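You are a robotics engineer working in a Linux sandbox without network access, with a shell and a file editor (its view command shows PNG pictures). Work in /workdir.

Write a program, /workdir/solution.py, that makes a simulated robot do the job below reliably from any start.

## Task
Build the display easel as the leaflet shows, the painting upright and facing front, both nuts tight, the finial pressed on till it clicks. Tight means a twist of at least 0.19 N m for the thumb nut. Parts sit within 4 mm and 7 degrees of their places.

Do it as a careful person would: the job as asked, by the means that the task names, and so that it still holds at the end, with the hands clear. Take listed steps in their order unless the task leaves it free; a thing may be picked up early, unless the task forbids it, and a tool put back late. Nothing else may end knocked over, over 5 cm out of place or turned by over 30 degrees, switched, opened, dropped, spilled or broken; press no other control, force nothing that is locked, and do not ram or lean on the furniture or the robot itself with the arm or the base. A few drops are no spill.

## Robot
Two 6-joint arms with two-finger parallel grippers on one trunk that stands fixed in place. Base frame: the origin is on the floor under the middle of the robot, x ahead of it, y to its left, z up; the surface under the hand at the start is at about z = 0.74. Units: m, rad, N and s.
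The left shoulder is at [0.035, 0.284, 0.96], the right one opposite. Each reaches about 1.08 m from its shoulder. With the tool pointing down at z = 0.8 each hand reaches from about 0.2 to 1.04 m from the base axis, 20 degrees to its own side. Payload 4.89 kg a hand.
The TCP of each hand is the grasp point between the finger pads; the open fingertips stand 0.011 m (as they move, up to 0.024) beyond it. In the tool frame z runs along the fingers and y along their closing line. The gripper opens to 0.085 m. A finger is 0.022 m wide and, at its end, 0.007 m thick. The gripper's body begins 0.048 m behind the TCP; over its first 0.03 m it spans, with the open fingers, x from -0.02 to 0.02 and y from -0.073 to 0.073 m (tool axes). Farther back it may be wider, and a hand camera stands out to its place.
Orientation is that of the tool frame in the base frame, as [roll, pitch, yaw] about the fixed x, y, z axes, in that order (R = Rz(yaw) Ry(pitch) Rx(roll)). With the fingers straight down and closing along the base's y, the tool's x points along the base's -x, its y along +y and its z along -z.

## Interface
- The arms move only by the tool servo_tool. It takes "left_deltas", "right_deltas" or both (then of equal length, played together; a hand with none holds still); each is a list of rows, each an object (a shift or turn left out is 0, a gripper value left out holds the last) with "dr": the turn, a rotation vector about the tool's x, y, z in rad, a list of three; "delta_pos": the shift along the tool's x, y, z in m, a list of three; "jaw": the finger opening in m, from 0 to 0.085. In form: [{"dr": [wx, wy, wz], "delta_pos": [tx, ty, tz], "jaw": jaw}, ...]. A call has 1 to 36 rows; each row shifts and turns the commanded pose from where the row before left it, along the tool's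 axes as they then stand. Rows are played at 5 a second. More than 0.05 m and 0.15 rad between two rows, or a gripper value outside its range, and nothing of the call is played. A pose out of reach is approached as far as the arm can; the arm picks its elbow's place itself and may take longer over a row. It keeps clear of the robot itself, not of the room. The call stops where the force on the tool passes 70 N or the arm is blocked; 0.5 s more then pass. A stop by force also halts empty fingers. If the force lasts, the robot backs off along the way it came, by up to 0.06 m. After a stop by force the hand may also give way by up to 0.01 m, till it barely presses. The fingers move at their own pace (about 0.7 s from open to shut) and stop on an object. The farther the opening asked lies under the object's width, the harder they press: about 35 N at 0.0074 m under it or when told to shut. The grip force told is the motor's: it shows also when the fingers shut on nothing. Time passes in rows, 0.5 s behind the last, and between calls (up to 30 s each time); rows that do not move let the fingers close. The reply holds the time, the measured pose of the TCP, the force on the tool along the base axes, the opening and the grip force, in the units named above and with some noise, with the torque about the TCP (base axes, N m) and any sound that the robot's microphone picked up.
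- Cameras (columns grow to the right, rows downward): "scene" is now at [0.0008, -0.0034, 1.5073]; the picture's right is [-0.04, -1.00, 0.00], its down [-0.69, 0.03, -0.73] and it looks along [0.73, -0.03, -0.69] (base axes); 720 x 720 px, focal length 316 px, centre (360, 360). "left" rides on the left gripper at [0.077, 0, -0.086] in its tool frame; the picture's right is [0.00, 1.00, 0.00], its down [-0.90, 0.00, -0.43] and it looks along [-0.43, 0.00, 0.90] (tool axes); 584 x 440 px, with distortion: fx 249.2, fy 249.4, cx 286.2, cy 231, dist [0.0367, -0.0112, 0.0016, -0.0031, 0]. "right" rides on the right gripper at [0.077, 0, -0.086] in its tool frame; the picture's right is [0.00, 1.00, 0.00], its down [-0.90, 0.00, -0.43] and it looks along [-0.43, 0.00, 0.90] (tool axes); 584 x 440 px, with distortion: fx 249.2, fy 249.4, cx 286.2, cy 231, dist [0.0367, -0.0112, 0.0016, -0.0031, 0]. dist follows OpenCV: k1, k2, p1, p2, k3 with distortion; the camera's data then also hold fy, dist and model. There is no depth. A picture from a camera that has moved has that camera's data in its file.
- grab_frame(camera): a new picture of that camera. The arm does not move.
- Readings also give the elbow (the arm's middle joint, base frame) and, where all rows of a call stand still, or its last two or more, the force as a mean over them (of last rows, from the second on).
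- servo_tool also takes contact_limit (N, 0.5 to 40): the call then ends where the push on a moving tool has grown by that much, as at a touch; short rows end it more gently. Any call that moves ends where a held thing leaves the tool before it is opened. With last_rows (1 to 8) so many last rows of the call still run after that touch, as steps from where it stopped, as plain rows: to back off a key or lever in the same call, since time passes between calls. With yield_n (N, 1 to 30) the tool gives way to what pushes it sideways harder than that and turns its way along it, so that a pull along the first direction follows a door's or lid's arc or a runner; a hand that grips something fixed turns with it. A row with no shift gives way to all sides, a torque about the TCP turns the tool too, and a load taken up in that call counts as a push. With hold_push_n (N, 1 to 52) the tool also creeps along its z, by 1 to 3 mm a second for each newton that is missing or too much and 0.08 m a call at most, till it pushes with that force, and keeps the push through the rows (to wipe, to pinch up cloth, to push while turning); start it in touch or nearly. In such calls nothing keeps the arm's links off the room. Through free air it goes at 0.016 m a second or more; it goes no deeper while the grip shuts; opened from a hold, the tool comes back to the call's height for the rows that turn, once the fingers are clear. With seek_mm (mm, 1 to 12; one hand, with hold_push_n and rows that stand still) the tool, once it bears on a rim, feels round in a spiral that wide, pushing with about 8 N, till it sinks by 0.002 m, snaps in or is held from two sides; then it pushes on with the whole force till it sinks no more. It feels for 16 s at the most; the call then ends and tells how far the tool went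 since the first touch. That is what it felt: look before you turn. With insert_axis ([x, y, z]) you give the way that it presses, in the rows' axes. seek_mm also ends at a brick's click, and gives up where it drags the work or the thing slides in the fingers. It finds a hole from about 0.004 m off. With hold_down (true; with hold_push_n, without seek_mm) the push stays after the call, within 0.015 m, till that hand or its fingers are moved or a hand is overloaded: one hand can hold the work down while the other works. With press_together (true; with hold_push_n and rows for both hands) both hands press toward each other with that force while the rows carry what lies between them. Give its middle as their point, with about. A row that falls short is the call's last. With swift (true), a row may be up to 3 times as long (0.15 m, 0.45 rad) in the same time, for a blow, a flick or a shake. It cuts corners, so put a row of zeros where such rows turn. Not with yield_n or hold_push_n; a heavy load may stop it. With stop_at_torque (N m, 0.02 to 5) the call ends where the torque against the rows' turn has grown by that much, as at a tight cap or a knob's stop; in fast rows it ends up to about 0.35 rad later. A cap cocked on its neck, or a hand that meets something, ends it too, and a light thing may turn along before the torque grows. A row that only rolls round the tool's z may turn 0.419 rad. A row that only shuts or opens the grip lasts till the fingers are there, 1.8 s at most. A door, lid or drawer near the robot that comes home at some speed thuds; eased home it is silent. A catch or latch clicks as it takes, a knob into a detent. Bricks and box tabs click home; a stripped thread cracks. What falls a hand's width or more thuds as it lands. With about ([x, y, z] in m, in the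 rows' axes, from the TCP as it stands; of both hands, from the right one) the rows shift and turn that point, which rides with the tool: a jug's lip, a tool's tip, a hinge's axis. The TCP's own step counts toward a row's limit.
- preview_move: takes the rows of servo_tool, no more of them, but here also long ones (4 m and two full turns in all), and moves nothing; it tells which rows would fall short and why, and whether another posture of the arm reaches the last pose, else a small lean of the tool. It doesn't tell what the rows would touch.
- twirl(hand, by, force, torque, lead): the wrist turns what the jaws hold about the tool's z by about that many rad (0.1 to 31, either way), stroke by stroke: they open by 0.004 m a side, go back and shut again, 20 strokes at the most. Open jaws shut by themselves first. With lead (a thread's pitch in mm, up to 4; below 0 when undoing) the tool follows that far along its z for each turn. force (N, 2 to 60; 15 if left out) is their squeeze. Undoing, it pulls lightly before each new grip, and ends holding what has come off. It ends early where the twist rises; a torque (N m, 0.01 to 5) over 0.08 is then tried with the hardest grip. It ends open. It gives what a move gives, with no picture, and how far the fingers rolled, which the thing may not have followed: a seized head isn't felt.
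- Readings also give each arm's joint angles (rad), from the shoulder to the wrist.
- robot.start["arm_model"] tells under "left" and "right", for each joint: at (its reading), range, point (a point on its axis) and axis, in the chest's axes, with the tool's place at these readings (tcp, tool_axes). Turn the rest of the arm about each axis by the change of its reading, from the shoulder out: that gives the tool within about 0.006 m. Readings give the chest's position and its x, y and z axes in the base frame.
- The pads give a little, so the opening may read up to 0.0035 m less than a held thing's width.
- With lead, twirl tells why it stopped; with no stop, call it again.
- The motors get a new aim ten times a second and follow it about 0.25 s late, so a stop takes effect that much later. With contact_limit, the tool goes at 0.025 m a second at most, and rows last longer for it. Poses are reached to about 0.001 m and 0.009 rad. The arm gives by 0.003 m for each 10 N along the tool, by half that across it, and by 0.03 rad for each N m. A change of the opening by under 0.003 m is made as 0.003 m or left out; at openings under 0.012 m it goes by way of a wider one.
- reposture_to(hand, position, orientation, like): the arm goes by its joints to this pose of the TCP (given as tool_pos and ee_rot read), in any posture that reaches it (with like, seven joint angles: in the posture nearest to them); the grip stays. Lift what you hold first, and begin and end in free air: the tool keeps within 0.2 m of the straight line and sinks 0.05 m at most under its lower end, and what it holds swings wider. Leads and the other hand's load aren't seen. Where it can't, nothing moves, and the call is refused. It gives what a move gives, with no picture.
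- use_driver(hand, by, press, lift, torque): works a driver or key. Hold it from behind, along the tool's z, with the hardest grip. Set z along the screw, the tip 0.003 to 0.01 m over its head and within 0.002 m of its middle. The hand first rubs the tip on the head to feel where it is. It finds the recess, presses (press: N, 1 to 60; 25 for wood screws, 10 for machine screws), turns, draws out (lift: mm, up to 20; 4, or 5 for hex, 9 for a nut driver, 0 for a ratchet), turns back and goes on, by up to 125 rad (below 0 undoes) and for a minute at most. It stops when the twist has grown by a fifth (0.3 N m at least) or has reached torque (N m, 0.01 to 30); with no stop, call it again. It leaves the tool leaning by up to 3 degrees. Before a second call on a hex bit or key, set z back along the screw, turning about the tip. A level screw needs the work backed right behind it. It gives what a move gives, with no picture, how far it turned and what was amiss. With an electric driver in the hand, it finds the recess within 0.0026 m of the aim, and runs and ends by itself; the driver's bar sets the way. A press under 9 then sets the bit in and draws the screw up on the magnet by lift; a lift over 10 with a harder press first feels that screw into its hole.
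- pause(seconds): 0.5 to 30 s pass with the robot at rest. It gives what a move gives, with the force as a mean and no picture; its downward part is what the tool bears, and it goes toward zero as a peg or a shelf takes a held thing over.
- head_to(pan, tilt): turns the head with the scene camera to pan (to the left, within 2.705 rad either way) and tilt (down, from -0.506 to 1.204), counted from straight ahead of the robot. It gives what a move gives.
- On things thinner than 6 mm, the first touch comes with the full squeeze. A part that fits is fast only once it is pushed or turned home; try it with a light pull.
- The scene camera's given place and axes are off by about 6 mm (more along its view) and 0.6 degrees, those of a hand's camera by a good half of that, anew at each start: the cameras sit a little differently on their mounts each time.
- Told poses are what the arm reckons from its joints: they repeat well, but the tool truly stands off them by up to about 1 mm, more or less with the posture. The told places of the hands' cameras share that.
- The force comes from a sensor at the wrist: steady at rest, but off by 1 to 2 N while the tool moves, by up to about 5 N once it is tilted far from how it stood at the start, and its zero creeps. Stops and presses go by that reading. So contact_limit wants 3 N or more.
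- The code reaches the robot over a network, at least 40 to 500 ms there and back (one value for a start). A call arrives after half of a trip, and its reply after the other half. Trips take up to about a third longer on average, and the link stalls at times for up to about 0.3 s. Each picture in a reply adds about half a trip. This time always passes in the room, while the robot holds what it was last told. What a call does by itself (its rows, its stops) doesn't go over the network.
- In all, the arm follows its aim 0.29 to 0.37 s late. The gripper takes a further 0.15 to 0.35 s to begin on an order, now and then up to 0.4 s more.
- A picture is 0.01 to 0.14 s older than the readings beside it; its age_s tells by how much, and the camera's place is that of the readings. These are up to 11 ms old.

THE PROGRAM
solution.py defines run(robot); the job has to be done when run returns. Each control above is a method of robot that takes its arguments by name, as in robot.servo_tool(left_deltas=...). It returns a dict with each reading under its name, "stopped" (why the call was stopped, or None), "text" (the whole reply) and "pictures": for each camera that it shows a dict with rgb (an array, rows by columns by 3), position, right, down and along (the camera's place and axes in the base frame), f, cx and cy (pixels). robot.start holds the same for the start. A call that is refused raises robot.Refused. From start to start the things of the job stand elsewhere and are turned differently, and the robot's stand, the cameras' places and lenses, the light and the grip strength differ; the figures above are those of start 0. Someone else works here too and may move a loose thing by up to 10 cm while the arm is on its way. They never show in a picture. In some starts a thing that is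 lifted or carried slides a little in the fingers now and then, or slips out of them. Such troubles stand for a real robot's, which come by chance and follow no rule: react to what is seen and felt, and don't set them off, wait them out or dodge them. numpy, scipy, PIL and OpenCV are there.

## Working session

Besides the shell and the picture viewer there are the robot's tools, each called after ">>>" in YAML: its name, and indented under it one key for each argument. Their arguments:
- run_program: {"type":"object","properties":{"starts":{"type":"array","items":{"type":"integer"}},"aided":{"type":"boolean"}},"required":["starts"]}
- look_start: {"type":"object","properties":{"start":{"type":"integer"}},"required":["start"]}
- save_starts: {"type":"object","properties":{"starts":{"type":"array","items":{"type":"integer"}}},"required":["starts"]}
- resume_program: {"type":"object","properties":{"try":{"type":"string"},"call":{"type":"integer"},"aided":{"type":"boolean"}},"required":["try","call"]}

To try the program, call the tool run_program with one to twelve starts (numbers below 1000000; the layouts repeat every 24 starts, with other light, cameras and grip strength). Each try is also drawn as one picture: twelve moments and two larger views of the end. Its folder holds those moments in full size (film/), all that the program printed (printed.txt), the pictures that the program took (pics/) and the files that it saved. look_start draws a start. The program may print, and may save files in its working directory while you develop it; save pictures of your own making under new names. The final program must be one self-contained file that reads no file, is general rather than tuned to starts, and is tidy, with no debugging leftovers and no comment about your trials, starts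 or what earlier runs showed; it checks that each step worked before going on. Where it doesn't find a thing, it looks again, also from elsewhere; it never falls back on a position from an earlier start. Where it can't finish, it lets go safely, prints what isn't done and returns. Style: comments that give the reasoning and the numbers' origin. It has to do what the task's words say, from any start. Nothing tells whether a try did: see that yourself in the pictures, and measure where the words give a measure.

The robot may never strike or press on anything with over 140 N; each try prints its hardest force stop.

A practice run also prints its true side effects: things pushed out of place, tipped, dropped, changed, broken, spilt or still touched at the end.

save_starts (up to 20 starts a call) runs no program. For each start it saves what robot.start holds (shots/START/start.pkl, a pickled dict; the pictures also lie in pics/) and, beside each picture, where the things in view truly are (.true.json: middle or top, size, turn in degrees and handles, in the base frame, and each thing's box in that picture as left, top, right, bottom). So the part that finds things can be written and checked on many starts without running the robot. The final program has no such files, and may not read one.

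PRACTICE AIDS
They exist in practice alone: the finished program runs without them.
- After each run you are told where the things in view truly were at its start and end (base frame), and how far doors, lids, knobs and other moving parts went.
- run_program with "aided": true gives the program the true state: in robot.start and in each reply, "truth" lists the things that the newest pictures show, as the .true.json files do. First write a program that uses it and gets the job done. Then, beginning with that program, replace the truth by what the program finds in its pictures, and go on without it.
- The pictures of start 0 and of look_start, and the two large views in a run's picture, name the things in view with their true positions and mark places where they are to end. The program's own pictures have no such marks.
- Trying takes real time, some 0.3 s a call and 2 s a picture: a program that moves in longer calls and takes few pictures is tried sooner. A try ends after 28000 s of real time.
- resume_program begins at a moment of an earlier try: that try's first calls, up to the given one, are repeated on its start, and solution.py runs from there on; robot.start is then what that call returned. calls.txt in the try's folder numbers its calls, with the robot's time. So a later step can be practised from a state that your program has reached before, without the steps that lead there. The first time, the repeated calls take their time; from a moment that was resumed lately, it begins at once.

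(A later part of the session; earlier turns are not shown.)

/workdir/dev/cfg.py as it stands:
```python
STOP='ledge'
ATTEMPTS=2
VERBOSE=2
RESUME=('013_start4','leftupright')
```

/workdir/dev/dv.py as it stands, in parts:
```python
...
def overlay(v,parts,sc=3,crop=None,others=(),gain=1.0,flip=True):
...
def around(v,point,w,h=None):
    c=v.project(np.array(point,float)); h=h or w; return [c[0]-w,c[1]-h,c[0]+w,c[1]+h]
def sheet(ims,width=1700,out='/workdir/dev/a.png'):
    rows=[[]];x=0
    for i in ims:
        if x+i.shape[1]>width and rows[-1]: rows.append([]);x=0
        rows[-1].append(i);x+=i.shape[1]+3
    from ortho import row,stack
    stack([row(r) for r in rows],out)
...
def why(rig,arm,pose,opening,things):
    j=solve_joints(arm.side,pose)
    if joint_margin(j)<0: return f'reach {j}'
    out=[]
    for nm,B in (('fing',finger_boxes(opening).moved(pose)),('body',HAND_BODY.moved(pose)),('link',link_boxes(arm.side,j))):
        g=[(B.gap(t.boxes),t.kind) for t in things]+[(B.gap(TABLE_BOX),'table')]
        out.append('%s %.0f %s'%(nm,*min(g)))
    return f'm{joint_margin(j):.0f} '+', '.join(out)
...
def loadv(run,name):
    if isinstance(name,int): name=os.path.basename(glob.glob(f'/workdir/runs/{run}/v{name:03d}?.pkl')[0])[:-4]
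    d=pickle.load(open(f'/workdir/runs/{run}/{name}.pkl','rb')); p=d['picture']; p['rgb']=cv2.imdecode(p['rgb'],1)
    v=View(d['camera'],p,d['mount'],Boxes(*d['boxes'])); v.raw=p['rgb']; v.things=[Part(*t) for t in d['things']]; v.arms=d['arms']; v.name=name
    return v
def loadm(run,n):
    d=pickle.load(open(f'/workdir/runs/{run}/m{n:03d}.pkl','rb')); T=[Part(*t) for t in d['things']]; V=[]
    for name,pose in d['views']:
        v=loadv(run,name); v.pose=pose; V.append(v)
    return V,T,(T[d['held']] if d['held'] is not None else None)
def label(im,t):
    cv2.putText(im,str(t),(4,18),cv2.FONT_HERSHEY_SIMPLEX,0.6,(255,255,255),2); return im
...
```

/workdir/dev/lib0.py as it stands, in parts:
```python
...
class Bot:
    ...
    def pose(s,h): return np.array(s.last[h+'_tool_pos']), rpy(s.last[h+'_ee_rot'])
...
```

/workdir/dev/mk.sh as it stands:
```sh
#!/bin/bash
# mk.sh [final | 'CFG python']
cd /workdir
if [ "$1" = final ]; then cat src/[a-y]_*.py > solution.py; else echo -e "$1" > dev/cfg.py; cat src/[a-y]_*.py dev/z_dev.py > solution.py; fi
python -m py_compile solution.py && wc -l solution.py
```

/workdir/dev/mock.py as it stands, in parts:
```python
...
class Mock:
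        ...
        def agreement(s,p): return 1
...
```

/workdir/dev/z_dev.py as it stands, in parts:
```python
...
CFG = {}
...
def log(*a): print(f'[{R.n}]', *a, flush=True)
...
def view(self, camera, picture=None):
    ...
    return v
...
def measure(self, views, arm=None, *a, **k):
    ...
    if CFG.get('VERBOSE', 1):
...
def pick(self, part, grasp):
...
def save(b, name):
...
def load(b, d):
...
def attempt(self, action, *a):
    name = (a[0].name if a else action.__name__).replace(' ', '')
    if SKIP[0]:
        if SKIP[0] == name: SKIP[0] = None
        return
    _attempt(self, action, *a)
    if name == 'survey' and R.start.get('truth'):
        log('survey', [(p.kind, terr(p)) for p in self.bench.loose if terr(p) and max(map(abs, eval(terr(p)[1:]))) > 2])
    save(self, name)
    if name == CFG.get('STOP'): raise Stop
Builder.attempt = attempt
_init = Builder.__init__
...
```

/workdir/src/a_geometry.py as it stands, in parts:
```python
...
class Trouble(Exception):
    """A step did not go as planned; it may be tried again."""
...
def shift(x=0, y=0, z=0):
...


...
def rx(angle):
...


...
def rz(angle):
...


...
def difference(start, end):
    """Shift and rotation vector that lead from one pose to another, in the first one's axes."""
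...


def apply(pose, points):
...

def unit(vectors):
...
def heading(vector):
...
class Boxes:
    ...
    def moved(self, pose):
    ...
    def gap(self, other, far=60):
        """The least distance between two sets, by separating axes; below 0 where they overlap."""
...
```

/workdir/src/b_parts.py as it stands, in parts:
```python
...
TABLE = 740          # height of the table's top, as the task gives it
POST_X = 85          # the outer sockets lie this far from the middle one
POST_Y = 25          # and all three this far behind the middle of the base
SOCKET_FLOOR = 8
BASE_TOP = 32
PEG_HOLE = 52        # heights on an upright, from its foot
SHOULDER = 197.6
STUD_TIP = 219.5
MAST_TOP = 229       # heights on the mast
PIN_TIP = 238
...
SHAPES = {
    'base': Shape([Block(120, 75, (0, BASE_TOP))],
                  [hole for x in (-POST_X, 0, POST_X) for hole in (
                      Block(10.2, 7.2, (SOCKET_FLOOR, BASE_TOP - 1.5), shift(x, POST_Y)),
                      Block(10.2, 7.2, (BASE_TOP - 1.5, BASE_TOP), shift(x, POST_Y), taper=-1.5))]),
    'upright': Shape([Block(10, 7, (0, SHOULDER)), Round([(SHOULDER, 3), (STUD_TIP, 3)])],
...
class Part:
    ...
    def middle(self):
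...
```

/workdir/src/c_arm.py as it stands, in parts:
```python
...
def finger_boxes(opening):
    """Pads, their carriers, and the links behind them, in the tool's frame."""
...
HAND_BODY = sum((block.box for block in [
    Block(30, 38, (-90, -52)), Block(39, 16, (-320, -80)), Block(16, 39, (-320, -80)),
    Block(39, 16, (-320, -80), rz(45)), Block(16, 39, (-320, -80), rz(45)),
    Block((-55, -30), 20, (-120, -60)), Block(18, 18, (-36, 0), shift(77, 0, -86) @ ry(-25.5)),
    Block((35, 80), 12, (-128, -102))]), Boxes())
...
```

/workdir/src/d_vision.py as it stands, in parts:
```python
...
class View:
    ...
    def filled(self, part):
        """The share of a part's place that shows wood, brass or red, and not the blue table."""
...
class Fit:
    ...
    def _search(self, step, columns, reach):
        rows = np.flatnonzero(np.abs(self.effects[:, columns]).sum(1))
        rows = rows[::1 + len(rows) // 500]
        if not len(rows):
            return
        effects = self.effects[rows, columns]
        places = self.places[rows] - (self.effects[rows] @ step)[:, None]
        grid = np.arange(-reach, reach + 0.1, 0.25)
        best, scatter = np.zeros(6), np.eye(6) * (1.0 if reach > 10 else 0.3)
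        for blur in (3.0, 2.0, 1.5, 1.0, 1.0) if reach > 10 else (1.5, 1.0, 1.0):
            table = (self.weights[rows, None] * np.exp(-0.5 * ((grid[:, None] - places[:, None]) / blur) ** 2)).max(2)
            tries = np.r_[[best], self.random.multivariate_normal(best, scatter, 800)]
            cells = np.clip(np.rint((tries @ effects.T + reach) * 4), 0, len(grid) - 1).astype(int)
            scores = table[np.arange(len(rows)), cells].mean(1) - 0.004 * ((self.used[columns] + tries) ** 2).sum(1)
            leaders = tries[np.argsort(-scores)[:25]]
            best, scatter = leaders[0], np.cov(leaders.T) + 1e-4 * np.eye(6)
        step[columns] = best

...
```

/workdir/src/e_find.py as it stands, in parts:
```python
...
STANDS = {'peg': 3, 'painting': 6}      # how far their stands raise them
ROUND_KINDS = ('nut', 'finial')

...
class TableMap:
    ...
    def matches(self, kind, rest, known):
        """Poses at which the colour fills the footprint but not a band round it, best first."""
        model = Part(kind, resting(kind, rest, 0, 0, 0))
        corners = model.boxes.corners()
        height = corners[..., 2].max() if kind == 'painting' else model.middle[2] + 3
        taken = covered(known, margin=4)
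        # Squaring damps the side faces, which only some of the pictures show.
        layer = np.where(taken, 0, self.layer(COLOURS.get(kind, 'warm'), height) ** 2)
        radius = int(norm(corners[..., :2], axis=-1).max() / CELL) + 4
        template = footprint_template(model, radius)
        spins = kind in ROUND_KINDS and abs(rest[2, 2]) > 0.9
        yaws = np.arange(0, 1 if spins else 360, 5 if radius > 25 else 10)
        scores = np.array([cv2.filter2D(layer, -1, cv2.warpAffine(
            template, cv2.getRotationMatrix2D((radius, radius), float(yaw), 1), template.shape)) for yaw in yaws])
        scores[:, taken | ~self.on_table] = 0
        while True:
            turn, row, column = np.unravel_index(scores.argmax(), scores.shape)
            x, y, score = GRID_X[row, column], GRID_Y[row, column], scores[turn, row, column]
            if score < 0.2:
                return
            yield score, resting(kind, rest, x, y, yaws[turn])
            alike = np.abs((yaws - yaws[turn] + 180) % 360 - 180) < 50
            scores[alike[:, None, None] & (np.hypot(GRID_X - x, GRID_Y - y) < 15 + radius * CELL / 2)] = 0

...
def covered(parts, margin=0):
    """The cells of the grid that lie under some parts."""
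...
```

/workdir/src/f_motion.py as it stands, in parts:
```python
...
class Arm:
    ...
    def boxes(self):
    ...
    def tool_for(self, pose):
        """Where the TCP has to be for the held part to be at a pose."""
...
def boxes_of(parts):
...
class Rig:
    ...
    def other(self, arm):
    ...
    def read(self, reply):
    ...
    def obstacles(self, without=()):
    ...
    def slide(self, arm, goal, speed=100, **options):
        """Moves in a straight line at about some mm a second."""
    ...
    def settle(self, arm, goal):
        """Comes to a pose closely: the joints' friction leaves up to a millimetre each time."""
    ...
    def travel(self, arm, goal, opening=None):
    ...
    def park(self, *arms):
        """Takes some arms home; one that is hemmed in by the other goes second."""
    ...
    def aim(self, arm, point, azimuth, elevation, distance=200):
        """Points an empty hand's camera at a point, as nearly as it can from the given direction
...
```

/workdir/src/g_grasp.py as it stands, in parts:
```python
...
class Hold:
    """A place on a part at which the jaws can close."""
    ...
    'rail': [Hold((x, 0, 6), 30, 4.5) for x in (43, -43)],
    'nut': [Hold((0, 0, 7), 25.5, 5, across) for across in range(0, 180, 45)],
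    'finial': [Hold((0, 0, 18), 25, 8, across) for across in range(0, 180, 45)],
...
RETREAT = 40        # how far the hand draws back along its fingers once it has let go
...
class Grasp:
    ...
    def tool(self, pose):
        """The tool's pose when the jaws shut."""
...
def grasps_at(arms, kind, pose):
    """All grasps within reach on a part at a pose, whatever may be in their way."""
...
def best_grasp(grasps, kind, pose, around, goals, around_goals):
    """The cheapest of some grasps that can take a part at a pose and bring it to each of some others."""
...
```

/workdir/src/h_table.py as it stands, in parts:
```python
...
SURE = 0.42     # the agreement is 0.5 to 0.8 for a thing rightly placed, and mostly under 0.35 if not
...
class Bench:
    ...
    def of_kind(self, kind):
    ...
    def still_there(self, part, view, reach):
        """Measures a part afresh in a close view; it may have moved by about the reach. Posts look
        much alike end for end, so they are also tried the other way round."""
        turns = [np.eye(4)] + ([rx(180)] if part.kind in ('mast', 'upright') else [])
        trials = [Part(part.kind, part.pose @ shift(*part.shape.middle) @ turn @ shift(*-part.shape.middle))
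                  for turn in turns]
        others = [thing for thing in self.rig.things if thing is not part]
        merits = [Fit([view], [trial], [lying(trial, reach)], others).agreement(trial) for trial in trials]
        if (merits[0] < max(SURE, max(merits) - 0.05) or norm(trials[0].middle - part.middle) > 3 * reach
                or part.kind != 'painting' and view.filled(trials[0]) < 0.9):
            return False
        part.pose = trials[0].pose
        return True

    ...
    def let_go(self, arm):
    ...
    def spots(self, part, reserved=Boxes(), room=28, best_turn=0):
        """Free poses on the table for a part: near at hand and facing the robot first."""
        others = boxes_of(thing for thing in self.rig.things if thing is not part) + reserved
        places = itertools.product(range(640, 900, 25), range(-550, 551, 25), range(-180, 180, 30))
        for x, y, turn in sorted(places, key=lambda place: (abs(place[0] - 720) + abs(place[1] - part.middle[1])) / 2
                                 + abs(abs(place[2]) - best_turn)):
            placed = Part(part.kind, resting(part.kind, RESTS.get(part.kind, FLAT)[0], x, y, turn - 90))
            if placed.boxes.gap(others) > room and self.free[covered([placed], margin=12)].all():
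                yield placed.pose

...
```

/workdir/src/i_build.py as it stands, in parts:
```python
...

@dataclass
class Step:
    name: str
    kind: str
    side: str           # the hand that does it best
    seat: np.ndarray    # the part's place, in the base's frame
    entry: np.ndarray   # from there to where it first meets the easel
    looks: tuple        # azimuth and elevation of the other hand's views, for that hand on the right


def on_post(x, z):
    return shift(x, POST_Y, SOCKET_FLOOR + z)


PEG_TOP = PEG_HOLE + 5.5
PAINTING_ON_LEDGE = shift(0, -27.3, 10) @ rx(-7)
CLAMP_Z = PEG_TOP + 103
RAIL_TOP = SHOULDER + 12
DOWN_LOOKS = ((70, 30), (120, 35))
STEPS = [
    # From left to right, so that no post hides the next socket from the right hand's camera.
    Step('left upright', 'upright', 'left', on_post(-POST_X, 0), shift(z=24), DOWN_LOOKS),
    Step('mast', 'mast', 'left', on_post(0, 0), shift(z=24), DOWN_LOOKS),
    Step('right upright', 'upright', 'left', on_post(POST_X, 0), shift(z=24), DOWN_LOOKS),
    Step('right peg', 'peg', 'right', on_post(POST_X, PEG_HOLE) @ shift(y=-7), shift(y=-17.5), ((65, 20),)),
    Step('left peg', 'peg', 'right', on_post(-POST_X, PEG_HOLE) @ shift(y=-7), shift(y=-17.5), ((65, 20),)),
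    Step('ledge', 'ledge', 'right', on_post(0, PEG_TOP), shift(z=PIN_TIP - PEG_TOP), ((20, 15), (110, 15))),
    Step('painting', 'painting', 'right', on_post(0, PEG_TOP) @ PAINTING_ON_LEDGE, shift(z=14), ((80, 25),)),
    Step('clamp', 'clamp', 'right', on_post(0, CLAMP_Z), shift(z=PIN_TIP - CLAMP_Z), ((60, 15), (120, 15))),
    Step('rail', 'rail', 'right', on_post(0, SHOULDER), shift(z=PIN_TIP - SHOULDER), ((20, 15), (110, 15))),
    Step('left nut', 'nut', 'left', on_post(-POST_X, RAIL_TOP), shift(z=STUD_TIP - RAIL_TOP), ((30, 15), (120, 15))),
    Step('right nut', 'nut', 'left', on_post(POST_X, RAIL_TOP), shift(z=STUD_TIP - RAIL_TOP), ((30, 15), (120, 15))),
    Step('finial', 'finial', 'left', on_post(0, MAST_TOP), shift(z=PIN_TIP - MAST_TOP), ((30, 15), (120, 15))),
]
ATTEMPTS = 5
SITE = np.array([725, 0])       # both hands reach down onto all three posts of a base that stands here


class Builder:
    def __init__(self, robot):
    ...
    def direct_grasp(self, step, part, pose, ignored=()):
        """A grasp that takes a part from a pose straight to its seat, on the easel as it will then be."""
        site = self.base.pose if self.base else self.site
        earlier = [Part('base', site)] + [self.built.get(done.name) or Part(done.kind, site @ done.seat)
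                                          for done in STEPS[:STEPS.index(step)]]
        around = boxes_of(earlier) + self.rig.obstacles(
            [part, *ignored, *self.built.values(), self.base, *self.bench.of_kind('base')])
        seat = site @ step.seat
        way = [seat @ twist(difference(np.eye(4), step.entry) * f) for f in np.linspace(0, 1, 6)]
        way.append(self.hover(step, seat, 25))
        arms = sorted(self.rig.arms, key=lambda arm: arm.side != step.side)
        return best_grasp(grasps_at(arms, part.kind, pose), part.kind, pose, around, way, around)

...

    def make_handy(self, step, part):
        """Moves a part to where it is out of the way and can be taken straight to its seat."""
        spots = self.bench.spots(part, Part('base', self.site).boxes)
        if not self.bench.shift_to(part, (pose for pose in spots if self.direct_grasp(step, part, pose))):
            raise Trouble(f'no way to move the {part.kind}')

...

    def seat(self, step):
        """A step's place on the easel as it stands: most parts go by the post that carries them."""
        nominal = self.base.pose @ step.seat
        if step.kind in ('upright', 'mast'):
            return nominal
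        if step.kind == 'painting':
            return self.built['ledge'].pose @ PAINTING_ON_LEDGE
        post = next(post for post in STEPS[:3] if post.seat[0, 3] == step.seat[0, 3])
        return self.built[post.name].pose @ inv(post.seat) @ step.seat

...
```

```bash
cd /workdir/dev; export OMP_NUM_THREADS=1 OPENBLAS_NUM_THREADS=1; python -c "
from dv import *
ims=[]
for n in (199,204):
    v=loadv('014_start4',n); p=[t for t in v.things if t.kind=='peg'][0]; p=min([t for t in v.things if t.kind=='peg'],key=lambda t:t.middle[2])
    ims.append(overlay(v,v.things,3,around(v,p.middle,90)))
V,T,H=loadm('014_start4',190)
for v in V: ims.append(overlay(v,T,3,around(v,H.pose[:3,3],90)))
V,T,H=loadm('014_start4',195)
for v in V: ims.append(overlay(v,T,3,around(v,[720,-134,800],90)))
sheet(ims)"; head -12 ../runs/014_start4/printed.txt
```

```text
[68] pick mast left 2 [835. 265. 747.] z [-0.2 -0.  -1. ]  t=166
[70]  look True 0.43 fill 1.00 [ 0.3 -0.   0. ]
[72]  look False 0.12 fill 0.44 [0.3 1.5 0. ]
Trouble: the mast is not where it should be
[82] pick mast left 1 [919. 252. 747.] z [ 0.  0. -1.]  t=193
[84]  look True 0.67 fill 1.00 [0.1 0.2 0. ]
[86]  look True 0.69 fill 1.00 [0.4 0.1 0. ]
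[89]  look True 0.61 fill 1.00 [ 0.  -0.1  0. ]
[91]  held 19.9
[98]  meas mast 0.69 e[0,0,2] hand [-0.4 -0.5  0.4  0.   0.1 -0.8] base [0.1 0.  0.1] 0.65
[104]  meas mast 0.68 e[0,0,2] hand [ 0.  -0.3 -0.1  0.  -0.   0.1] base [ 0.1 -0.1  0. ] 0.68
[110]  meas mast 0.68 e[-1,0,2] hand [ 0.1  0.  -0.4  0.1 -0.   0. ] base [-0.2  0.1 -0. ] 0.70
```

View /workdir/dev/a.png

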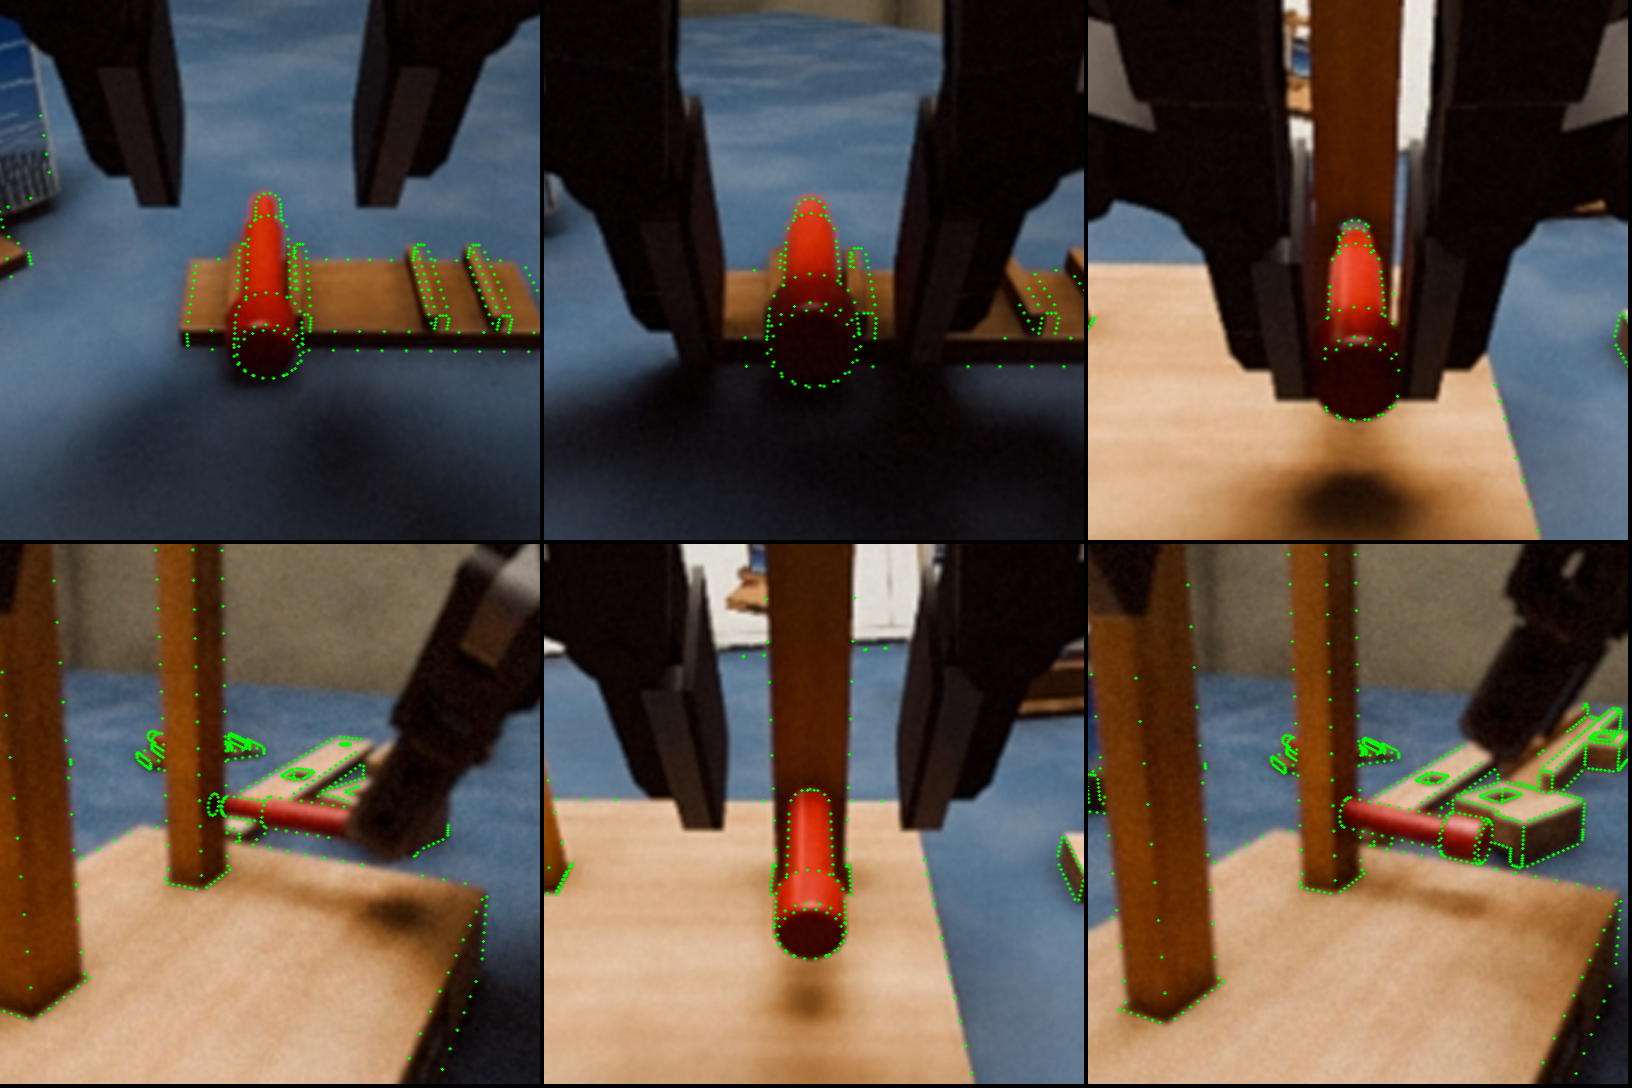

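```bash
cd /workdir; python - <<'E'
s=open('src/e_find.py').read()
s=s.replace("taken = covered(known, margin=4)","taken = covered([part for part in known if part.kind != STAND_OF.get(kind)], margin=4)")
s=s.replace("ROUND_KINDS =","STAND_OF = {'peg': 'rest', 'painting': 'holder'}\nROUND_KINDS =")
open('src/e_find.py','w').write(s)
s=open('src/h_table.py').read()
s=s.replace("""        if (merits[0] < max(SURE, max(merits) - 0.05) or norm(trials[0].middle - part.middle) > 3 * reach
                or part.kind != 'painting' and view.filled(trials[0]) < 0.9):
            return False
        part.pose = trials[0].pose
        return True""","""        # The hand's shadow weakens the edges, so the colour has to bear them out.
        seen = (merits[0] > max(0.25, max(merits) - 0.1) and norm(trials[0].middle - part.middle) < 3 * reach
                and (part.kind == 'painting' or view.filled(trials[0]) > 0.9))
        if seen:
            part.pose = trials[0].pose
        return seen""")
open('src/h_table.py','w').write(s)
E
dev/mk.sh "STOP='ledge'\nATTEMPTS=1\nVERBOSE=1\nRESUME=('014_start4','rightpeg')"
```

```text
1612 solution.py
```

>>> resume_program:
  try: "runs/014_start4"
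  call: 197
  aided: true

```text
start 4: the program ran to its end; ended at 414 s after 26 calls; force stops 0; side effects: none; picture: runs/015_start4/film.png
truly, at the start (base frame, m): easel base middle [0.808, -0.054, 0.756], turned 20.0 degrees; easel upright middle [0.777, 0.099, 0.747], turned -98.0 degrees; easel upright middle [0.862, 0.209, 0.747], turned -88.0 degrees; easel mast middle [0.835, 0.265, 0.747], turned -88.0 degrees; ledge peg middle [0.893, -0.363, 0.751], turned -128.0 degrees; ledge peg middle [0.864, -0.401, 0.751], turned -128.0 degrees; easel ledge middle [0.706, -0.463, 0.751], turned 89.0 degrees; lighthouse painting middle [0.968, -0.265, 0.797], turned -80.0 degrees; canvas clamp middle [0.703, -0.28, 0.752], turned -111.0 degrees; easel top rail middle [0.775, -0.334, 0.746], turned -91.0 degrees; thumb nut middle [0.789, 0.356, 0.747], turned -141.0 degrees; thumb nut middle [0.855, 0.309, 0.747], turned -96.0 degrees; mast finial middle [0.973, 0.345, 0.754], turned -124.0 degrees; peg rest middle [0.875, -0.38, 0.745], turned -128.0 degrees; canvas holder middle [0.968, -0.265, 0.752], turned -80.0 degrees
truly, at the end (base frame, m): easel base middle [0.706, -0.049, 0.756], turned -90.0 degrees; easel upright middle [0.729, 0.036, 0.858], turned -90.0 degrees; easel upright middle [0.73, -0.134, 0.858], turned -90.0 degrees; easel mast middle [0.731, -0.049, 0.867], turned -90.0 degrees; ledge peg middle [0.705, 0.035, 0.798], turned -91.0 degrees; ledge peg middle [0.706, -0.134, 0.798], turned -90.0 degrees; easel ledge middle [0.706, -0.463, 0.751], turned 89.0 degrees; lighthouse painting middle [0.968, -0.265, 0.797], turned -80.0 degrees; canvas clamp middle [0.703, -0.28, 0.752], turned -111.0 degrees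; easel top rail middle [0.775, -0.334, 0.746], turned -91.0 degrees; thumb nut middle [0.789, 0.356, 0.747], turned -141.0 degrees; thumb nut middle [0.855, 0.309, 0.747], turned -96.0 degrees; mast finial middle [0.973, 0.345, 0.754], turned -124.0 degrees; peg rest middle [0.877, -0.378, 0.745], turned -128.0 degrees
[197] pick peg right 0 [ 894. -363.  751.] z [ 0.4 -0.3 -0.9]  t=368
[201]  look True 0.50 fill 1.00 [ 0.1 -0.7 -0.4]
[204]  look True 0.46 fill 1.00 [0.5 0.4 0.3]
[206]  held 15.6
[211]  meas peg 0.70 e[-1,0,1] hand [-0.8  0.3  2.6  0.8  0.4  0.1] base [ 0.3 -0.4  0.2] 0.55
[216]  meas peg 0.56 e[0,1,1] hand [-0.1  0.6 -0.4 -0.   0.   0.1] base [-0.1  0.  -0.1] 0.62
[217]  push short 1.3 dF [-3.4  0.2  0.7]
[221]  meas peg 0.50 e[1,0,1] hand  base [ 0.   0.3 -0.1] 0.59
[223] == done leftpeg call 223 t=414
Trouble: no way to move the ledge
Not done: ledge, painting, clamp, rail, left nut, right nut, finial
[223] end t=414 cpu=332
```

```bash
cd /workdir/dev; export OMP_NUM_THREADS=1 OPENBLAS_NUM_THREADS=1; cat >> dv.py <<'E'
def loads(run,name):
    from mock import Mock
    d=pickle.load(open(f'/workdir/runs/{run}/s_{name}.pkl','rb')); b=Builder(Mock(0))
    T = b.rig.things = [Part(*t) for t in d['things']]
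    b.bench.loose = [T[i] for i in d['loose']]; b.built = {k: T[i] for k, i in d['built'].items()}
    b.base = None if d['base'] is None else T[d['base']]; b.site = d['site']; b.bench.free = d['free']; b.rig.mounts = d['mounts']
    for a in b.rig.arms: a.pose=a.home
    return b
def report(b):
    for st in STEPS:
        if st.name in b.built: print(st.name,difference(b.base.pose@st.seat,b.built[st.name].pose))
E
cat > t.py <<'E'
from dv import *
b=loads('015_start4','leftpeg'); r=b.rig; report(b)
part=b.bench.of_kind('ledge')[0]; print(part.pose); step=STEPS[5]
seat=b.base.pose@step.seat; o=[t for t in r.things if t is not part]
for g in sorted(grasps_at([r.right],'ledge',part.pose),key=lambda g:g.cost)[:6]:
    T=g.tool(part.pose); S=seat@inv(g.in_hand)
    print(g.hold.point,T[:3,2],why(r,r.right,T,g.hold.opening,o),'|',why(r,r.right,S,g.hold.opening,o),'|',why(r,r.right,shift(z=100)@S,g.hold.opening,o), SHAPES['ledge'].boxes.moved(g.in_hand).gap(finger_boxes(g.hold.opening)+HAND_BODY))
E
python t.py
```

```text
left upright [-0.31  0.29 -0.03  0.9   0.12  0.85]
mast [-0.09  0.02  0.92 -0.34  0.45  1.32]
right upright [-0.02  0.04  0.28  0.09 -0.28  1.05]
right peg [-0.78 -0.87 -0.35  2.96  0.31 -0.03]
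left peg [ 0.64 -0.87 -0.78  3.51  0.6   0.05]
[[   0.02   -1.      0.    693.62]
 [   1.      0.02    0.   -462.93]
 [   0.      0.      1.    740.  ]
 [   0.      0.      0.      1.  ]]
(-43, -39.7, 18) [-0. -0. -1.] m72 fing 13 table, body 60 base, link 60 base | m64 fing 15 upright, body 2 upright, link 53 mast | m57 fing 18 mast, body 12 mast, link 60 base 2.0352353220603234
(43, -39.7, 18) [-0. -0. -1.] m71 fing 6 rail, body 60 base, link 60 base | m73 fing 17 upright, body 1 upright, link 53 mast | m67 fing 18 mast, body 8 mast, link 60 base 2.03523532206043
(43, -39.7, 18) [ 0.  0. -1.] m71 fing 6 rail, body 60 base, link 60 base | m68 fing 17 upright, body 1 upright, link 53 mast | m67 fing 18 mast, body 8 mast, link 60 base 2.035235322060437
(-43, -39.7, 18) [ 0.  0. -1.] m67 fing 13 table, body 60 base, link 60 base | m62 fing 15 upright, body 2 upright, link 53 mast | m57 fing 18 mast, body 12 mast, link 60 base 2.03523532206054
(-43, -39.7, 18) [ 0.    0.17 -0.98] m69 fing 13 table, body 60 base, link 60 base | m57 fing -1 upright, body -9 upright, link 56 mast | m50 fing 15 upright, body 23 upright, link 60 base 2.0357039782253565
(43, -39.7, 18) [ 0.    0.17 -0.98] m68 fing 6 rail, body 60 base, link 60 base | m68 fing -1 mast, body -5 mast, link 48 mast | m62 fing 8 mast, body 4 mast, link 60 base 2.0357039782253814
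```

```bash
cd /workdir; python - <<'E'
s=open('src/i_build.py').read()
a=s.index("@dataclass\nclass Step"); b=s.index("ATTEMPTS = 5")
s=s[:a]+'''@dataclass
class Step:
    name: str
    kind: str
    side: str           # the hand that does it best
    seat: np.ndarray    # the part's place, in the base's frame
    depth: float        # how far it goes from where it first meets the easel
    looks: tuple        # azimuth and elevation of the other hand's views, for that hand on the right

    def before_seat(self, distance):
        """Pegs go in from the front, all else from above."""
        return self.seat @ (shift(y=-distance) if self.kind == 'peg' else shift(z=distance))


def on_post(x, z):
    return shift(x, POST_Y, SOCKET_FLOOR + z)


PEG_TOP = PEG_HOLE + 5.2
PAINTING_ON_LEDGE = shift(0, -27.3, 10) @ rx(-7)
CLAMP_Z = PEG_TOP + 103
RAIL_TOP = SHOULDER + 12
SOCKET_LOOKS, TOP_LOOKS = ((70, 30), (120, 35)), ((30, 15), (110, 15))
STEPS = [
    # From left to right, so that no post hides the next socket from the right hand's camera.
    Step('left upright', 'upright', 'left', on_post(-POST_X, 0), BASE_TOP - SOCKET_FLOOR, SOCKET_LOOKS),
    Step('mast', 'mast', 'left', on_post(0, 0), BASE_TOP - SOCKET_FLOOR, SOCKET_LOOKS),
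    Step('right upright', 'upright', 'left', on_post(POST_X, 0), BASE_TOP - SOCKET_FLOOR, SOCKET_LOOKS),
    Step('right peg', 'peg', 'right', on_post(POST_X, PEG_HOLE) @ shift(y=-7), 17.5, ((65, 20),)),
    Step('left peg', 'peg', 'right', on_post(-POST_X, PEG_HOLE) @ shift(y=-7), 17.5, ((65, 20),)),
    Step('ledge', 'ledge', 'right', on_post(0, PEG_TOP), PIN_TIP - PEG_TOP, TOP_LOOKS),
    Step('painting', 'painting', 'right', on_post(0, PEG_TOP) @ PAINTING_ON_LEDGE, 14, ((80, 25),)),
    Step('clamp', 'clamp', 'right', on_post(0, CLAMP_Z), PIN_TIP - CLAMP_Z, ((60, 15), (120, 15))),
    Step('rail', 'rail', 'right', on_post(0, SHOULDER), PIN_TIP - SHOULDER, TOP_LOOKS),
    Step('left nut', 'nut', 'left', on_post(-POST_X, RAIL_TOP), STUD_TIP - RAIL_TOP, TOP_LOOKS),
    Step('right nut', 'nut', 'left', on_post(POST_X, RAIL_TOP), STUD_TIP - RAIL_TOP, TOP_LOOKS),
    Step('finial', 'finial', 'left', on_post(0, MAST_TOP), PIN_TIP - MAST_TOP, TOP_LOOKS),
]
'''+s[b:]
a=s.index("        earlier = [Part('base', site)]"); b=s.index("    def make_handy")
s=s[:a]+'''        earlier = [Part('base', site)] + [Part(done.kind, site @ done.seat) for done in STEPS[:STEPS.index(step)]]
        around = boxes_of(earlier) + self.rig.obstacles(
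            [part, *ignored, *self.built.values(), self.base, *self.bench.of_kind('base')])
        way = [site @ step.before_seat(distance) for distance in np.linspace(0, step.depth + 25, 7)]
        arms = sorted(self.rig.arms, key=lambda arm: arm.side != step.side)
        return best_grasp(grasps_at(arms, part.kind, pose), part.kind, pose, around, way, around)

'''+s[b:]
s=s.replace("""        spots = self.bench.spots(part, Part('base', self.site).boxes)
""","""        spots = itertools.islice(self.bench.spots(part, Part('base', self.site).boxes), 300)
""")
a=s.index("    def seat(self"); 
s=s[:a]+'''    def target(self, step, distance=0):
        """The pose some way before a step's seat, on the easel as it stands. Posts lean, so what
        goes onto one is placed by that post, but is kept square with the base."""
        pose = self.base.pose @ step.before_seat(distance)
        if step.kind == 'painting':
            ledge = self.built['ledge'].pose
            return shift(*ledge[:3, 3]) @ rz(heading(ledge[:, 0])) @ PAINTING_ON_LEDGE @ shift(z=distance)
        if step not in STEPS[:3]:
            post = next(post for post in STEPS[:3] if post.seat[0, 3] == step.seat[0, 3])
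            pose[:2, 3] = (self.built[post.name].pose @ inv(post.seat) @ step.before_seat(distance))[:2, 3]
        return pose

    def across(self, height):
        """A level frame midway between the uprights, its x running from one to the other."""
        left, right = (apply(self.built[f'{side} upright'].pose, (0, 0, height)) for side in ('left', 'right'))
        return shift(*(left + right)[:2] / 2, TABLE + SOCKET_FLOOR + height) @ rz(heading(right - left))

    def close_in(self, arm, goal):
        """Brings the held part to a pose that depends on the easel, checked by both cameras."""
        rig = self.rig
        for _ in range(4):
            rig.settle(arm, arm.tool_for(goal()))
            self.measure([rig.view('left'), rig.view('right')], arm, 0.3)
            off = difference(goal(), arm.part.pose)
            if norm(off[:3]) < 0.7 and norm(off[3:]) < 0.7:
                break

    def line_up(self, step, arm):
        """Brings the held part to just short of where it meets the easel."""
        rig, eye = self.rig, self.rig.other(arm)
        rig.travel(arm, arm.tool_for(self.target(step, step.depth + 22)))
        point = self.target(step, step.depth + 8)[:3, 3]
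        views = [rig.view(arm.side)]
        views += filter(None, (rig.aim(eye, point, -eye.sign * azimuth, elevation) for azimuth, elevation in step.looks))
        if len(views) < 2 or self.measure(views, arm).agreement(arm.part) < 0.3:
            raise Trouble(f'could not make out how the {step.name} is held')
        self.close_in(arm, lambda: self.target(step, step.depth + 5))
'''
open('src/i_build.py','w').write(s)
open('src/j_insert.py','w').write('''
    # -- Putting in. Each way of doing so tells whether the part got home. -------------------------

    def push(self, arm, goal, force, speed=12):
        """Moves the held part toward a pose until it meets something; returns how far short it stays."""
        self.rig.slide(arm, arm.tool_for(goal), speed, contact_limit=force)
        return norm(difference(arm.part.pose, goal)[:3])

    def put_in(self, step, arm):
        return self.push(arm, self.target(step, -2), 6, 12 if step.depth < 50 else 25) < 4.5

    def put_in_ledge(self, step, arm):
        """The pegs' weight tips the uprights forward. So once the ledge is on the mast, it is drawn
        forward, with the mast, until its back has passed their shoulders."""
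        if self.push(arm, self.target(step, SHOULDER + 8 - PEG_TOP), 5) > 2:
            return False
        sideways = difference(self.across(SHOULDER), arm.part.pose)[0]
        forward = min(1.5, 4 + difference(self.base.pose @ on_post(0, SHOULDER), self.across(SHOULDER))[1])
        for turn in (0, 1, -1):
            way = self.across(SHOULDER) @ shift(sideways, -forward) @ rz(turn)
            self.rig.slide(arm, arm.tool_for(way @ shift(z=4)), 20)
            if self.push(arm, way @ shift(z=-10), 4) < 2:
                self.push(arm, self.base.pose @ on_post(0, SHOULDER - 25), 6)
                return self.push(arm, self.base.pose @ step.before_seat(-2), 6, 25) < 5
        return False

    def install(self, step):
        rig, bench = self.rig, self.bench
        options = [(self.direct_grasp(step, part, part.pose), part) for part in bench.of_kind(step.kind)]
        grasp, part = min(options, key=lambda option: option[0].cost if option[0] else np.inf)
        if not grasp:
            self.make_handy(step, part)
            grasp = self.direct_grasp(step, part, part.pose)
        arm = grasp.arm
        bench.pick(part, grasp)
        for _ in range(3):
            self.line_up(step, arm)
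            if getattr(self, f'put_in_{step.kind}', self.put_in)(step, arm):
                break
            rig.slide(arm, arm.tool_for(self.target(step, step.depth + 22)), 30)
        else:
            raise Trouble(f'the {step.name} would not go in')
        bench.let_go(arm)
        bench.loose.remove(part)
        self.built[step.name] = part
        rig.slide(arm, arm.pose @ shift(z=-RETREAT), 60)
        self.measure([rig.view('left'), rig.view('right')])
        rig.park(*rig.arms)
''')
s=open('src/g_grasp.py').read()
s=s.replace("'nut': [Hold((0, 0, 7), 25.5, 5, across) for","'nut': [Hold((0, 0, 7), 25.5, 5, across, tilts=(0,)) for")
open('src/g_grasp.py','w').write(s)
s=open('dev/z_dev.py').read()
s=s.replace("    save(self, name)\n","    save(self, name)\n    if name == CFG.get('STOP'): log({st.name: difference(self.base.pose @ st.seat, self.built[st.name].pose).round(1).tolist() for st in STEPS if st.name in self.built})\n")
open('dev/z_dev.py','w').write(s)
E
dev/mk.sh "STOP='ledge'\nATTEMPTS=1\nVERBOSE=1\nRESUME=('015_start4','leftpeg')"; cd dev; export OMP_NUM_THREADS=1 OPENBLAS_NUM_THREADS=1; python mock.py 4
```

```text
1629 solution.py
4 [705. -50.] bas*:r0,20,35 nut:l0,9,0 !!!! no way to move the nut sim 89 cpu 24
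```

>>> resume_program:
  try: "runs/015_start4"
  call: 223
  aided: true

```text
start 4: the program ran to its end; ended at 497 s after 45 calls; force stops 0; side effects: none; picture: runs/016_start4/film.png
truly, at the start (base frame, m): easel base middle [0.808, -0.054, 0.756], turned 20.0 degrees; easel upright middle [0.777, 0.099, 0.747], turned -98.0 degrees; easel upright middle [0.862, 0.209, 0.747], turned -88.0 degrees; easel mast middle [0.835, 0.265, 0.747], turned -88.0 degrees; ledge peg middle [0.893, -0.363, 0.751], turned -128.0 degrees; ledge peg middle [0.864, -0.401, 0.751], turned -128.0 degrees; easel ledge middle [0.706, -0.463, 0.751], turned 89.0 degrees; lighthouse painting middle [0.968, -0.265, 0.797], turned -80.0 degrees; canvas clamp middle [0.703, -0.28, 0.752], turned -111.0 degrees; easel top rail middle [0.775, -0.334, 0.746], turned -91.0 degrees; thumb nut middle [0.789, 0.356, 0.747], turned -141.0 degrees; thumb nut middle [0.855, 0.309, 0.747], turned -96.0 degrees; mast finial middle [0.973, 0.345, 0.754], turned -124.0 degrees; peg rest middle [0.875, -0.38, 0.745], turned -128.0 degrees; canvas holder middle [0.968, -0.265, 0.752], turned -80.0 degrees
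truly, at the end (base frame, m): easel base middle [0.706, -0.049, 0.756], turned -90.0 degrees; easel upright middle [0.729, 0.036, 0.858], turned -90.0 degrees; easel upright middle [0.73, -0.134, 0.858], turned -90.0 degrees; easel mast middle [0.729, -0.05, 0.867], turned -90.0 degrees; ledge peg middle [0.705, 0.036, 0.798], turned -91.0 degrees; ledge peg middle [0.705, -0.134, 0.798], turned -91.0 degrees; easel ledge middle [0.716, -0.05, 0.815], turned -90.0 degrees; lighthouse painting middle [0.968, -0.265, 0.797], turned -80.0 degrees; canvas clamp middle [0.703, -0.28, 0.752], turned -111.0 degrees; easel top rail middle [0.775, -0.334, 0.746], turned -91.0 degrees; thumb nut middle [0.789, 0.356, 0.747], turned -141.0 degrees; thumb nut middle [0.855, 0.309, 0.747], turned -96.0 degrees; mast finial middle [0.973, 0.345, 0.754], turned -124.0 degrees; peg rest middle [0.877, -0.378, 0.745], turned -128.0 degrees
[223] pick ledge right 1 [ 707. -463.  751.] z [-0. -0. -1.]  t=414
[232]  held 6.5
[240]  meas ledge 0.56 e[0,0,1] hand [-0.8 -0.1  1.6 -0.7  0.5 -0.2] base [ 0.6  0.7 -0.1] 0.84
[246]  meas ledge 0.58 e[0,-1,0] hand [-0.  -0.3 -1.2 -0.5 -0.   0. ] base [-0.1 -0.1  0.1] 0.84
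[252]  meas ledge 0.60 e[0,0,1] hand [ 0.3 -0.2 -0.1 -0.2 -0.1  0. ] base [-0.2  0.  -0. ] 0.84
[257]  meas ledge 0.60 e[-1,0,1] hand [-0.2 -0.1  0.  -0.1  0.1  0.1] base [-0.1 -0.   0. ] 0.83
[258]  push short 1.2 dF [ 0.3  0.1 -0.2]
[260]  push short 1.5 dF [-0.4 -0.6  0.5]
[261]  push short 0.7 dF [-0.2  0.2 -1.2]
[262]  push short 2.1 dF [-1.8  0.5  5.4]
[266]  meas ledge 0.64 e[0,0,0] hand  base [ 0.3 -1.   0.1] 0.75
[268] == done ledge call 268 t=497
[268] {'left upright': [-0.4, 0.1, 0.6, 0.7, -0.3, 0.4], 'mast': [-0.1, 0.0, 0.2, 0.8, 0.4, 0.0], 'right upright': [0.2, -0.5, -0.0, 0.2, -0.7, -0.1], 'right peg': [3.0, -2.2, -3.4, 2.3, 0.4, -1.1], 'left peg': [-3.1, 1.2, -1.8, 0.4, 0.6, 1.2], 'ledge': [0.5, -0.7, -0.8, 1.6, 0.0, 0.0]}
[268] end t=497 cpu=5
```

```bash
cd /workdir; python - <<'E'
s=open('src/j_insert.py').read()
s=s.replace("""        self.rig.slide(arm, arm.tool_for(goal), speed, contact_limit=force)
        return norm(difference(arm.part.pose, goal)[:3])""","""        way = unit(goal[:3, 3] - arm.part.pose[:3, 3])
        self.rig.slide(arm, arm.tool_for(goal), speed, contact_limit=force)
        return (goal[:3, 3] - arm.part.pose[:3, 3]) @ way""")
open('src/j_insert.py','w').write(s)
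s=open('src/d_vision.py').read()
s=s.replace("""            scores = table[np.arange(len(rows)), cells].mean(1) - 0.004""","""            scores = table[np.arange(len(rows)), cells].sum(1) / max(len(rows), 60)
            scores -= 0.004""")
open('src/d_vision.py','w').write(s)
s=open('src/h_table.py').read()
s=s.replace("""        places = itertools.product(range(640, 900, 25), range(-550, 551, 25), range(-180, 180, 30))""",
"""        turns = [0] if part.kind in ROUND_KINDS else range(-180, 180, 30)
        places = itertools.product(range(640, 900, 25), range(-550, 551, 25), turns)""")
open('src/h_table.py','w').write(s)
s=open('src/i_build.py').read()
s=s.replace("SITE = np.array([725, 0]) ","SITE = np.array([720, 10])")
open('src/i_build.py','w').write(s)
E
dev/mk.sh "STOP='clamp'\nATTEMPTS=1\nVERBOSE=2\nRESUME=('016_start4','ledge')"; cd dev; export OMP_NUM_THREADS=1 OPENBLAS_NUM_THREADS=1; python mock.py 4
```

```text
1632 solution.py
4 [720.  10.] upr*:l0,-8,-12 bas*:l0,20,35 upr:l0,0,-12 mas:l2,2,-12 upr:l0,2,-6 peg:r0,-38,30 peg:r0,-38,30 led:r1,-91,0 pai:r1,-260,0,l8 cla:r0,-21,10 rai:r1,-91,0 nut:l0,9,0 nut:l3,9,0 fin:l0,-4,10 sim 635 cpu 21
```

>>> resume_program:
  try: "runs/016_start4"
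  call: 268
  aided: true

```text
start 4: the program ran to its end; ended at 611 s after 64 calls; force stops 0; side effects: none; picture: runs/017_start4/film.png
truly, at the start (base frame, m): easel base middle [0.808, -0.054, 0.756], turned 20.0 degrees; easel upright middle [0.777, 0.099, 0.747], turned -98.0 degrees; easel upright middle [0.862, 0.209, 0.747], turned -88.0 degrees; easel mast middle [0.835, 0.265, 0.747], turned -88.0 degrees; ledge peg middle [0.893, -0.363, 0.751], turned -128.0 degrees; ledge peg middle [0.864, -0.401, 0.751], turned -128.0 degrees; easel ledge middle [0.706, -0.463, 0.751], turned 89.0 degrees; lighthouse painting middle [0.968, -0.265, 0.797], turned -80.0 degrees; canvas clamp middle [0.703, -0.28, 0.752], turned -111.0 degrees; easel top rail middle [0.775, -0.334, 0.746], turned -91.0 degrees; thumb nut middle [0.789, 0.356, 0.747], turned -141.0 degrees; thumb nut middle [0.855, 0.309, 0.747], turned -96.0 degrees; mast finial middle [0.973, 0.345, 0.754], turned -124.0 degrees; peg rest middle [0.875, -0.38, 0.745], turned -128.0 degrees; canvas holder middle [0.968, -0.265, 0.752], turned -80.0 degrees
truly, at the end (base frame, m): easel base middle [0.706, -0.049, 0.756], turned -90.0 degrees; easel upright middle [0.73, 0.036, 0.858], turned -90.0 degrees; easel upright middle [0.73, -0.134, 0.858], turned -90.0 degrees; easel mast middle [0.728, -0.049, 0.867], turned -90.0 degrees; ledge peg middle [0.705, 0.036, 0.798], turned -91.0 degrees; ledge peg middle [0.705, -0.134, 0.798], turned -91.0 degrees; easel ledge middle [0.716, -0.05, 0.815], turned -90.0 degrees; lighthouse painting middle [0.707, -0.053, 0.864], turned -90.0 degrees; canvas clamp middle [0.717, -0.049, 0.919], turned -90.0 degrees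; easel top rail middle [0.775, -0.334, 0.746], turned -91.0 degrees; thumb nut middle [0.789, 0.356, 0.747], turned -141.0 degrees; thumb nut middle [0.855, 0.309, 0.747], turned -96.0 degrees; mast finial middle [0.973, 0.345, 0.754], turned -124.0 degrees; peg rest middle [0.877, -0.378, 0.745], turned -128.0 degrees
[268] pick painting right 1 [ 971. -264.  796.] z [ 0.1  0.  -1. ] lean 8 t=497
[270]  look True 0.84 fill 0.89 [2.7 0.8 0.6]
[272]  look True 0.74 fill 0.77 [3.7 0.2 0.6]
[275]  look True 0.55 fill 0.49 [-1.6  0.4 -0.7]
[279]  held 11.6
[284]  meas painting 0.48 e[2,3,-2] hand [-1.  -0.8 -0.7 -1.2 -1.   0.5] base [-0.3  0.3 -0.1] 0.61
[290]  meas painting 0.45 e[2,3,-1] hand [-1.  -0.5  0.9 -0.3  0.9 -0. ] base [-0.4  0.  -0. ] 0.63
[296]  meas painting 0.48 e[2,3,-1] hand [-1.3 -0.9  1.  -0.5  0.6  0.1] base [-0.1  0.2 -0. ] 0.63
[297]  push short 0.8 dF [0.1 0.2 1.4]
[301]  meas painting 0.62 e[-1,-1,0] hand  base [ 0.6 -0.  -0.1] 0.60
[303] == done painting call 303 t=555
[303] pick clamp right 0 [ 704. -279.  752.] z [ 0.2 -0.1 -1. ]  t=555
[305]  look True 0.65 fill 1.00 [0.1 0.5 0. ]
[307]  look True 0.56 fill 1.00 [-0.4  0.1  0. ]
[310]  look True 0.44 fill 1.00 [ 0.3 -0.2  0. ]
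[312]  held 52.1
[319]  meas clamp 0.48 e[0,0,1] hand [ 0.6  0.4  1.5 -0.7 -0.6 -0.6] base [-0.   0.2  0. ] 0.64
[325]  meas clamp 0.38 e[0,0,1] hand [-0.1 -0.2 -0.2  0.6  0.  -0.1] base [0.2 0.1 0. ] 0.67
[326]  push short 1.2 dF [-0.9  0.3  2.2]
[330]  meas clamp 0.64 e[0,0,0] hand  base [-0.3 -0.2  0. ] 0.73
[332] == done clamp call 332 t=611
[332] {'left upright': [-0.5, 0.4, 0.3, 0.9, 0.1, -0.0], 'mast': [0.1, -0.0, 0.2, 1.2, -0.1, 0.1], 'right upright': [0.0, -0.7, -0.4, 0.1, -0.3, -0.1], 'right peg': [0.4, -0.2, -1.4, 5.8, 0.4, -0.5], 'left peg': [-0.9, -0.9, 0.6, 8.3, 0.7, 0.2], 'ledge': [0.1, -0.4, -0.1, 4.4, -0.5, -0.1], 'painting': [3.8, -0.1, -1.5, 2.6, -0.8, -0.7], 'clamp': [0.2, -4.7, -1.8, -3.5, -0.4, -0.3]}
[332] end t=611 cpu=7
```

```bash
cd /workdir/dev; export OMP_NUM_THREADS=1 OPENBLAS_NUM_THREADS=1; python -c "
from dv import *
ims=[]
for n in (270,275):
    v=loadv('017_start4',n); ims.append(overlay(v,v.things,1))
for n in (296,301,325,330):
  V,T,H=loadm('017_start4',n)
  for v in V: ims.append(label(overlay(v,T,1),v.name))
sheet(ims,1770)"
```

```text
(no output)
```

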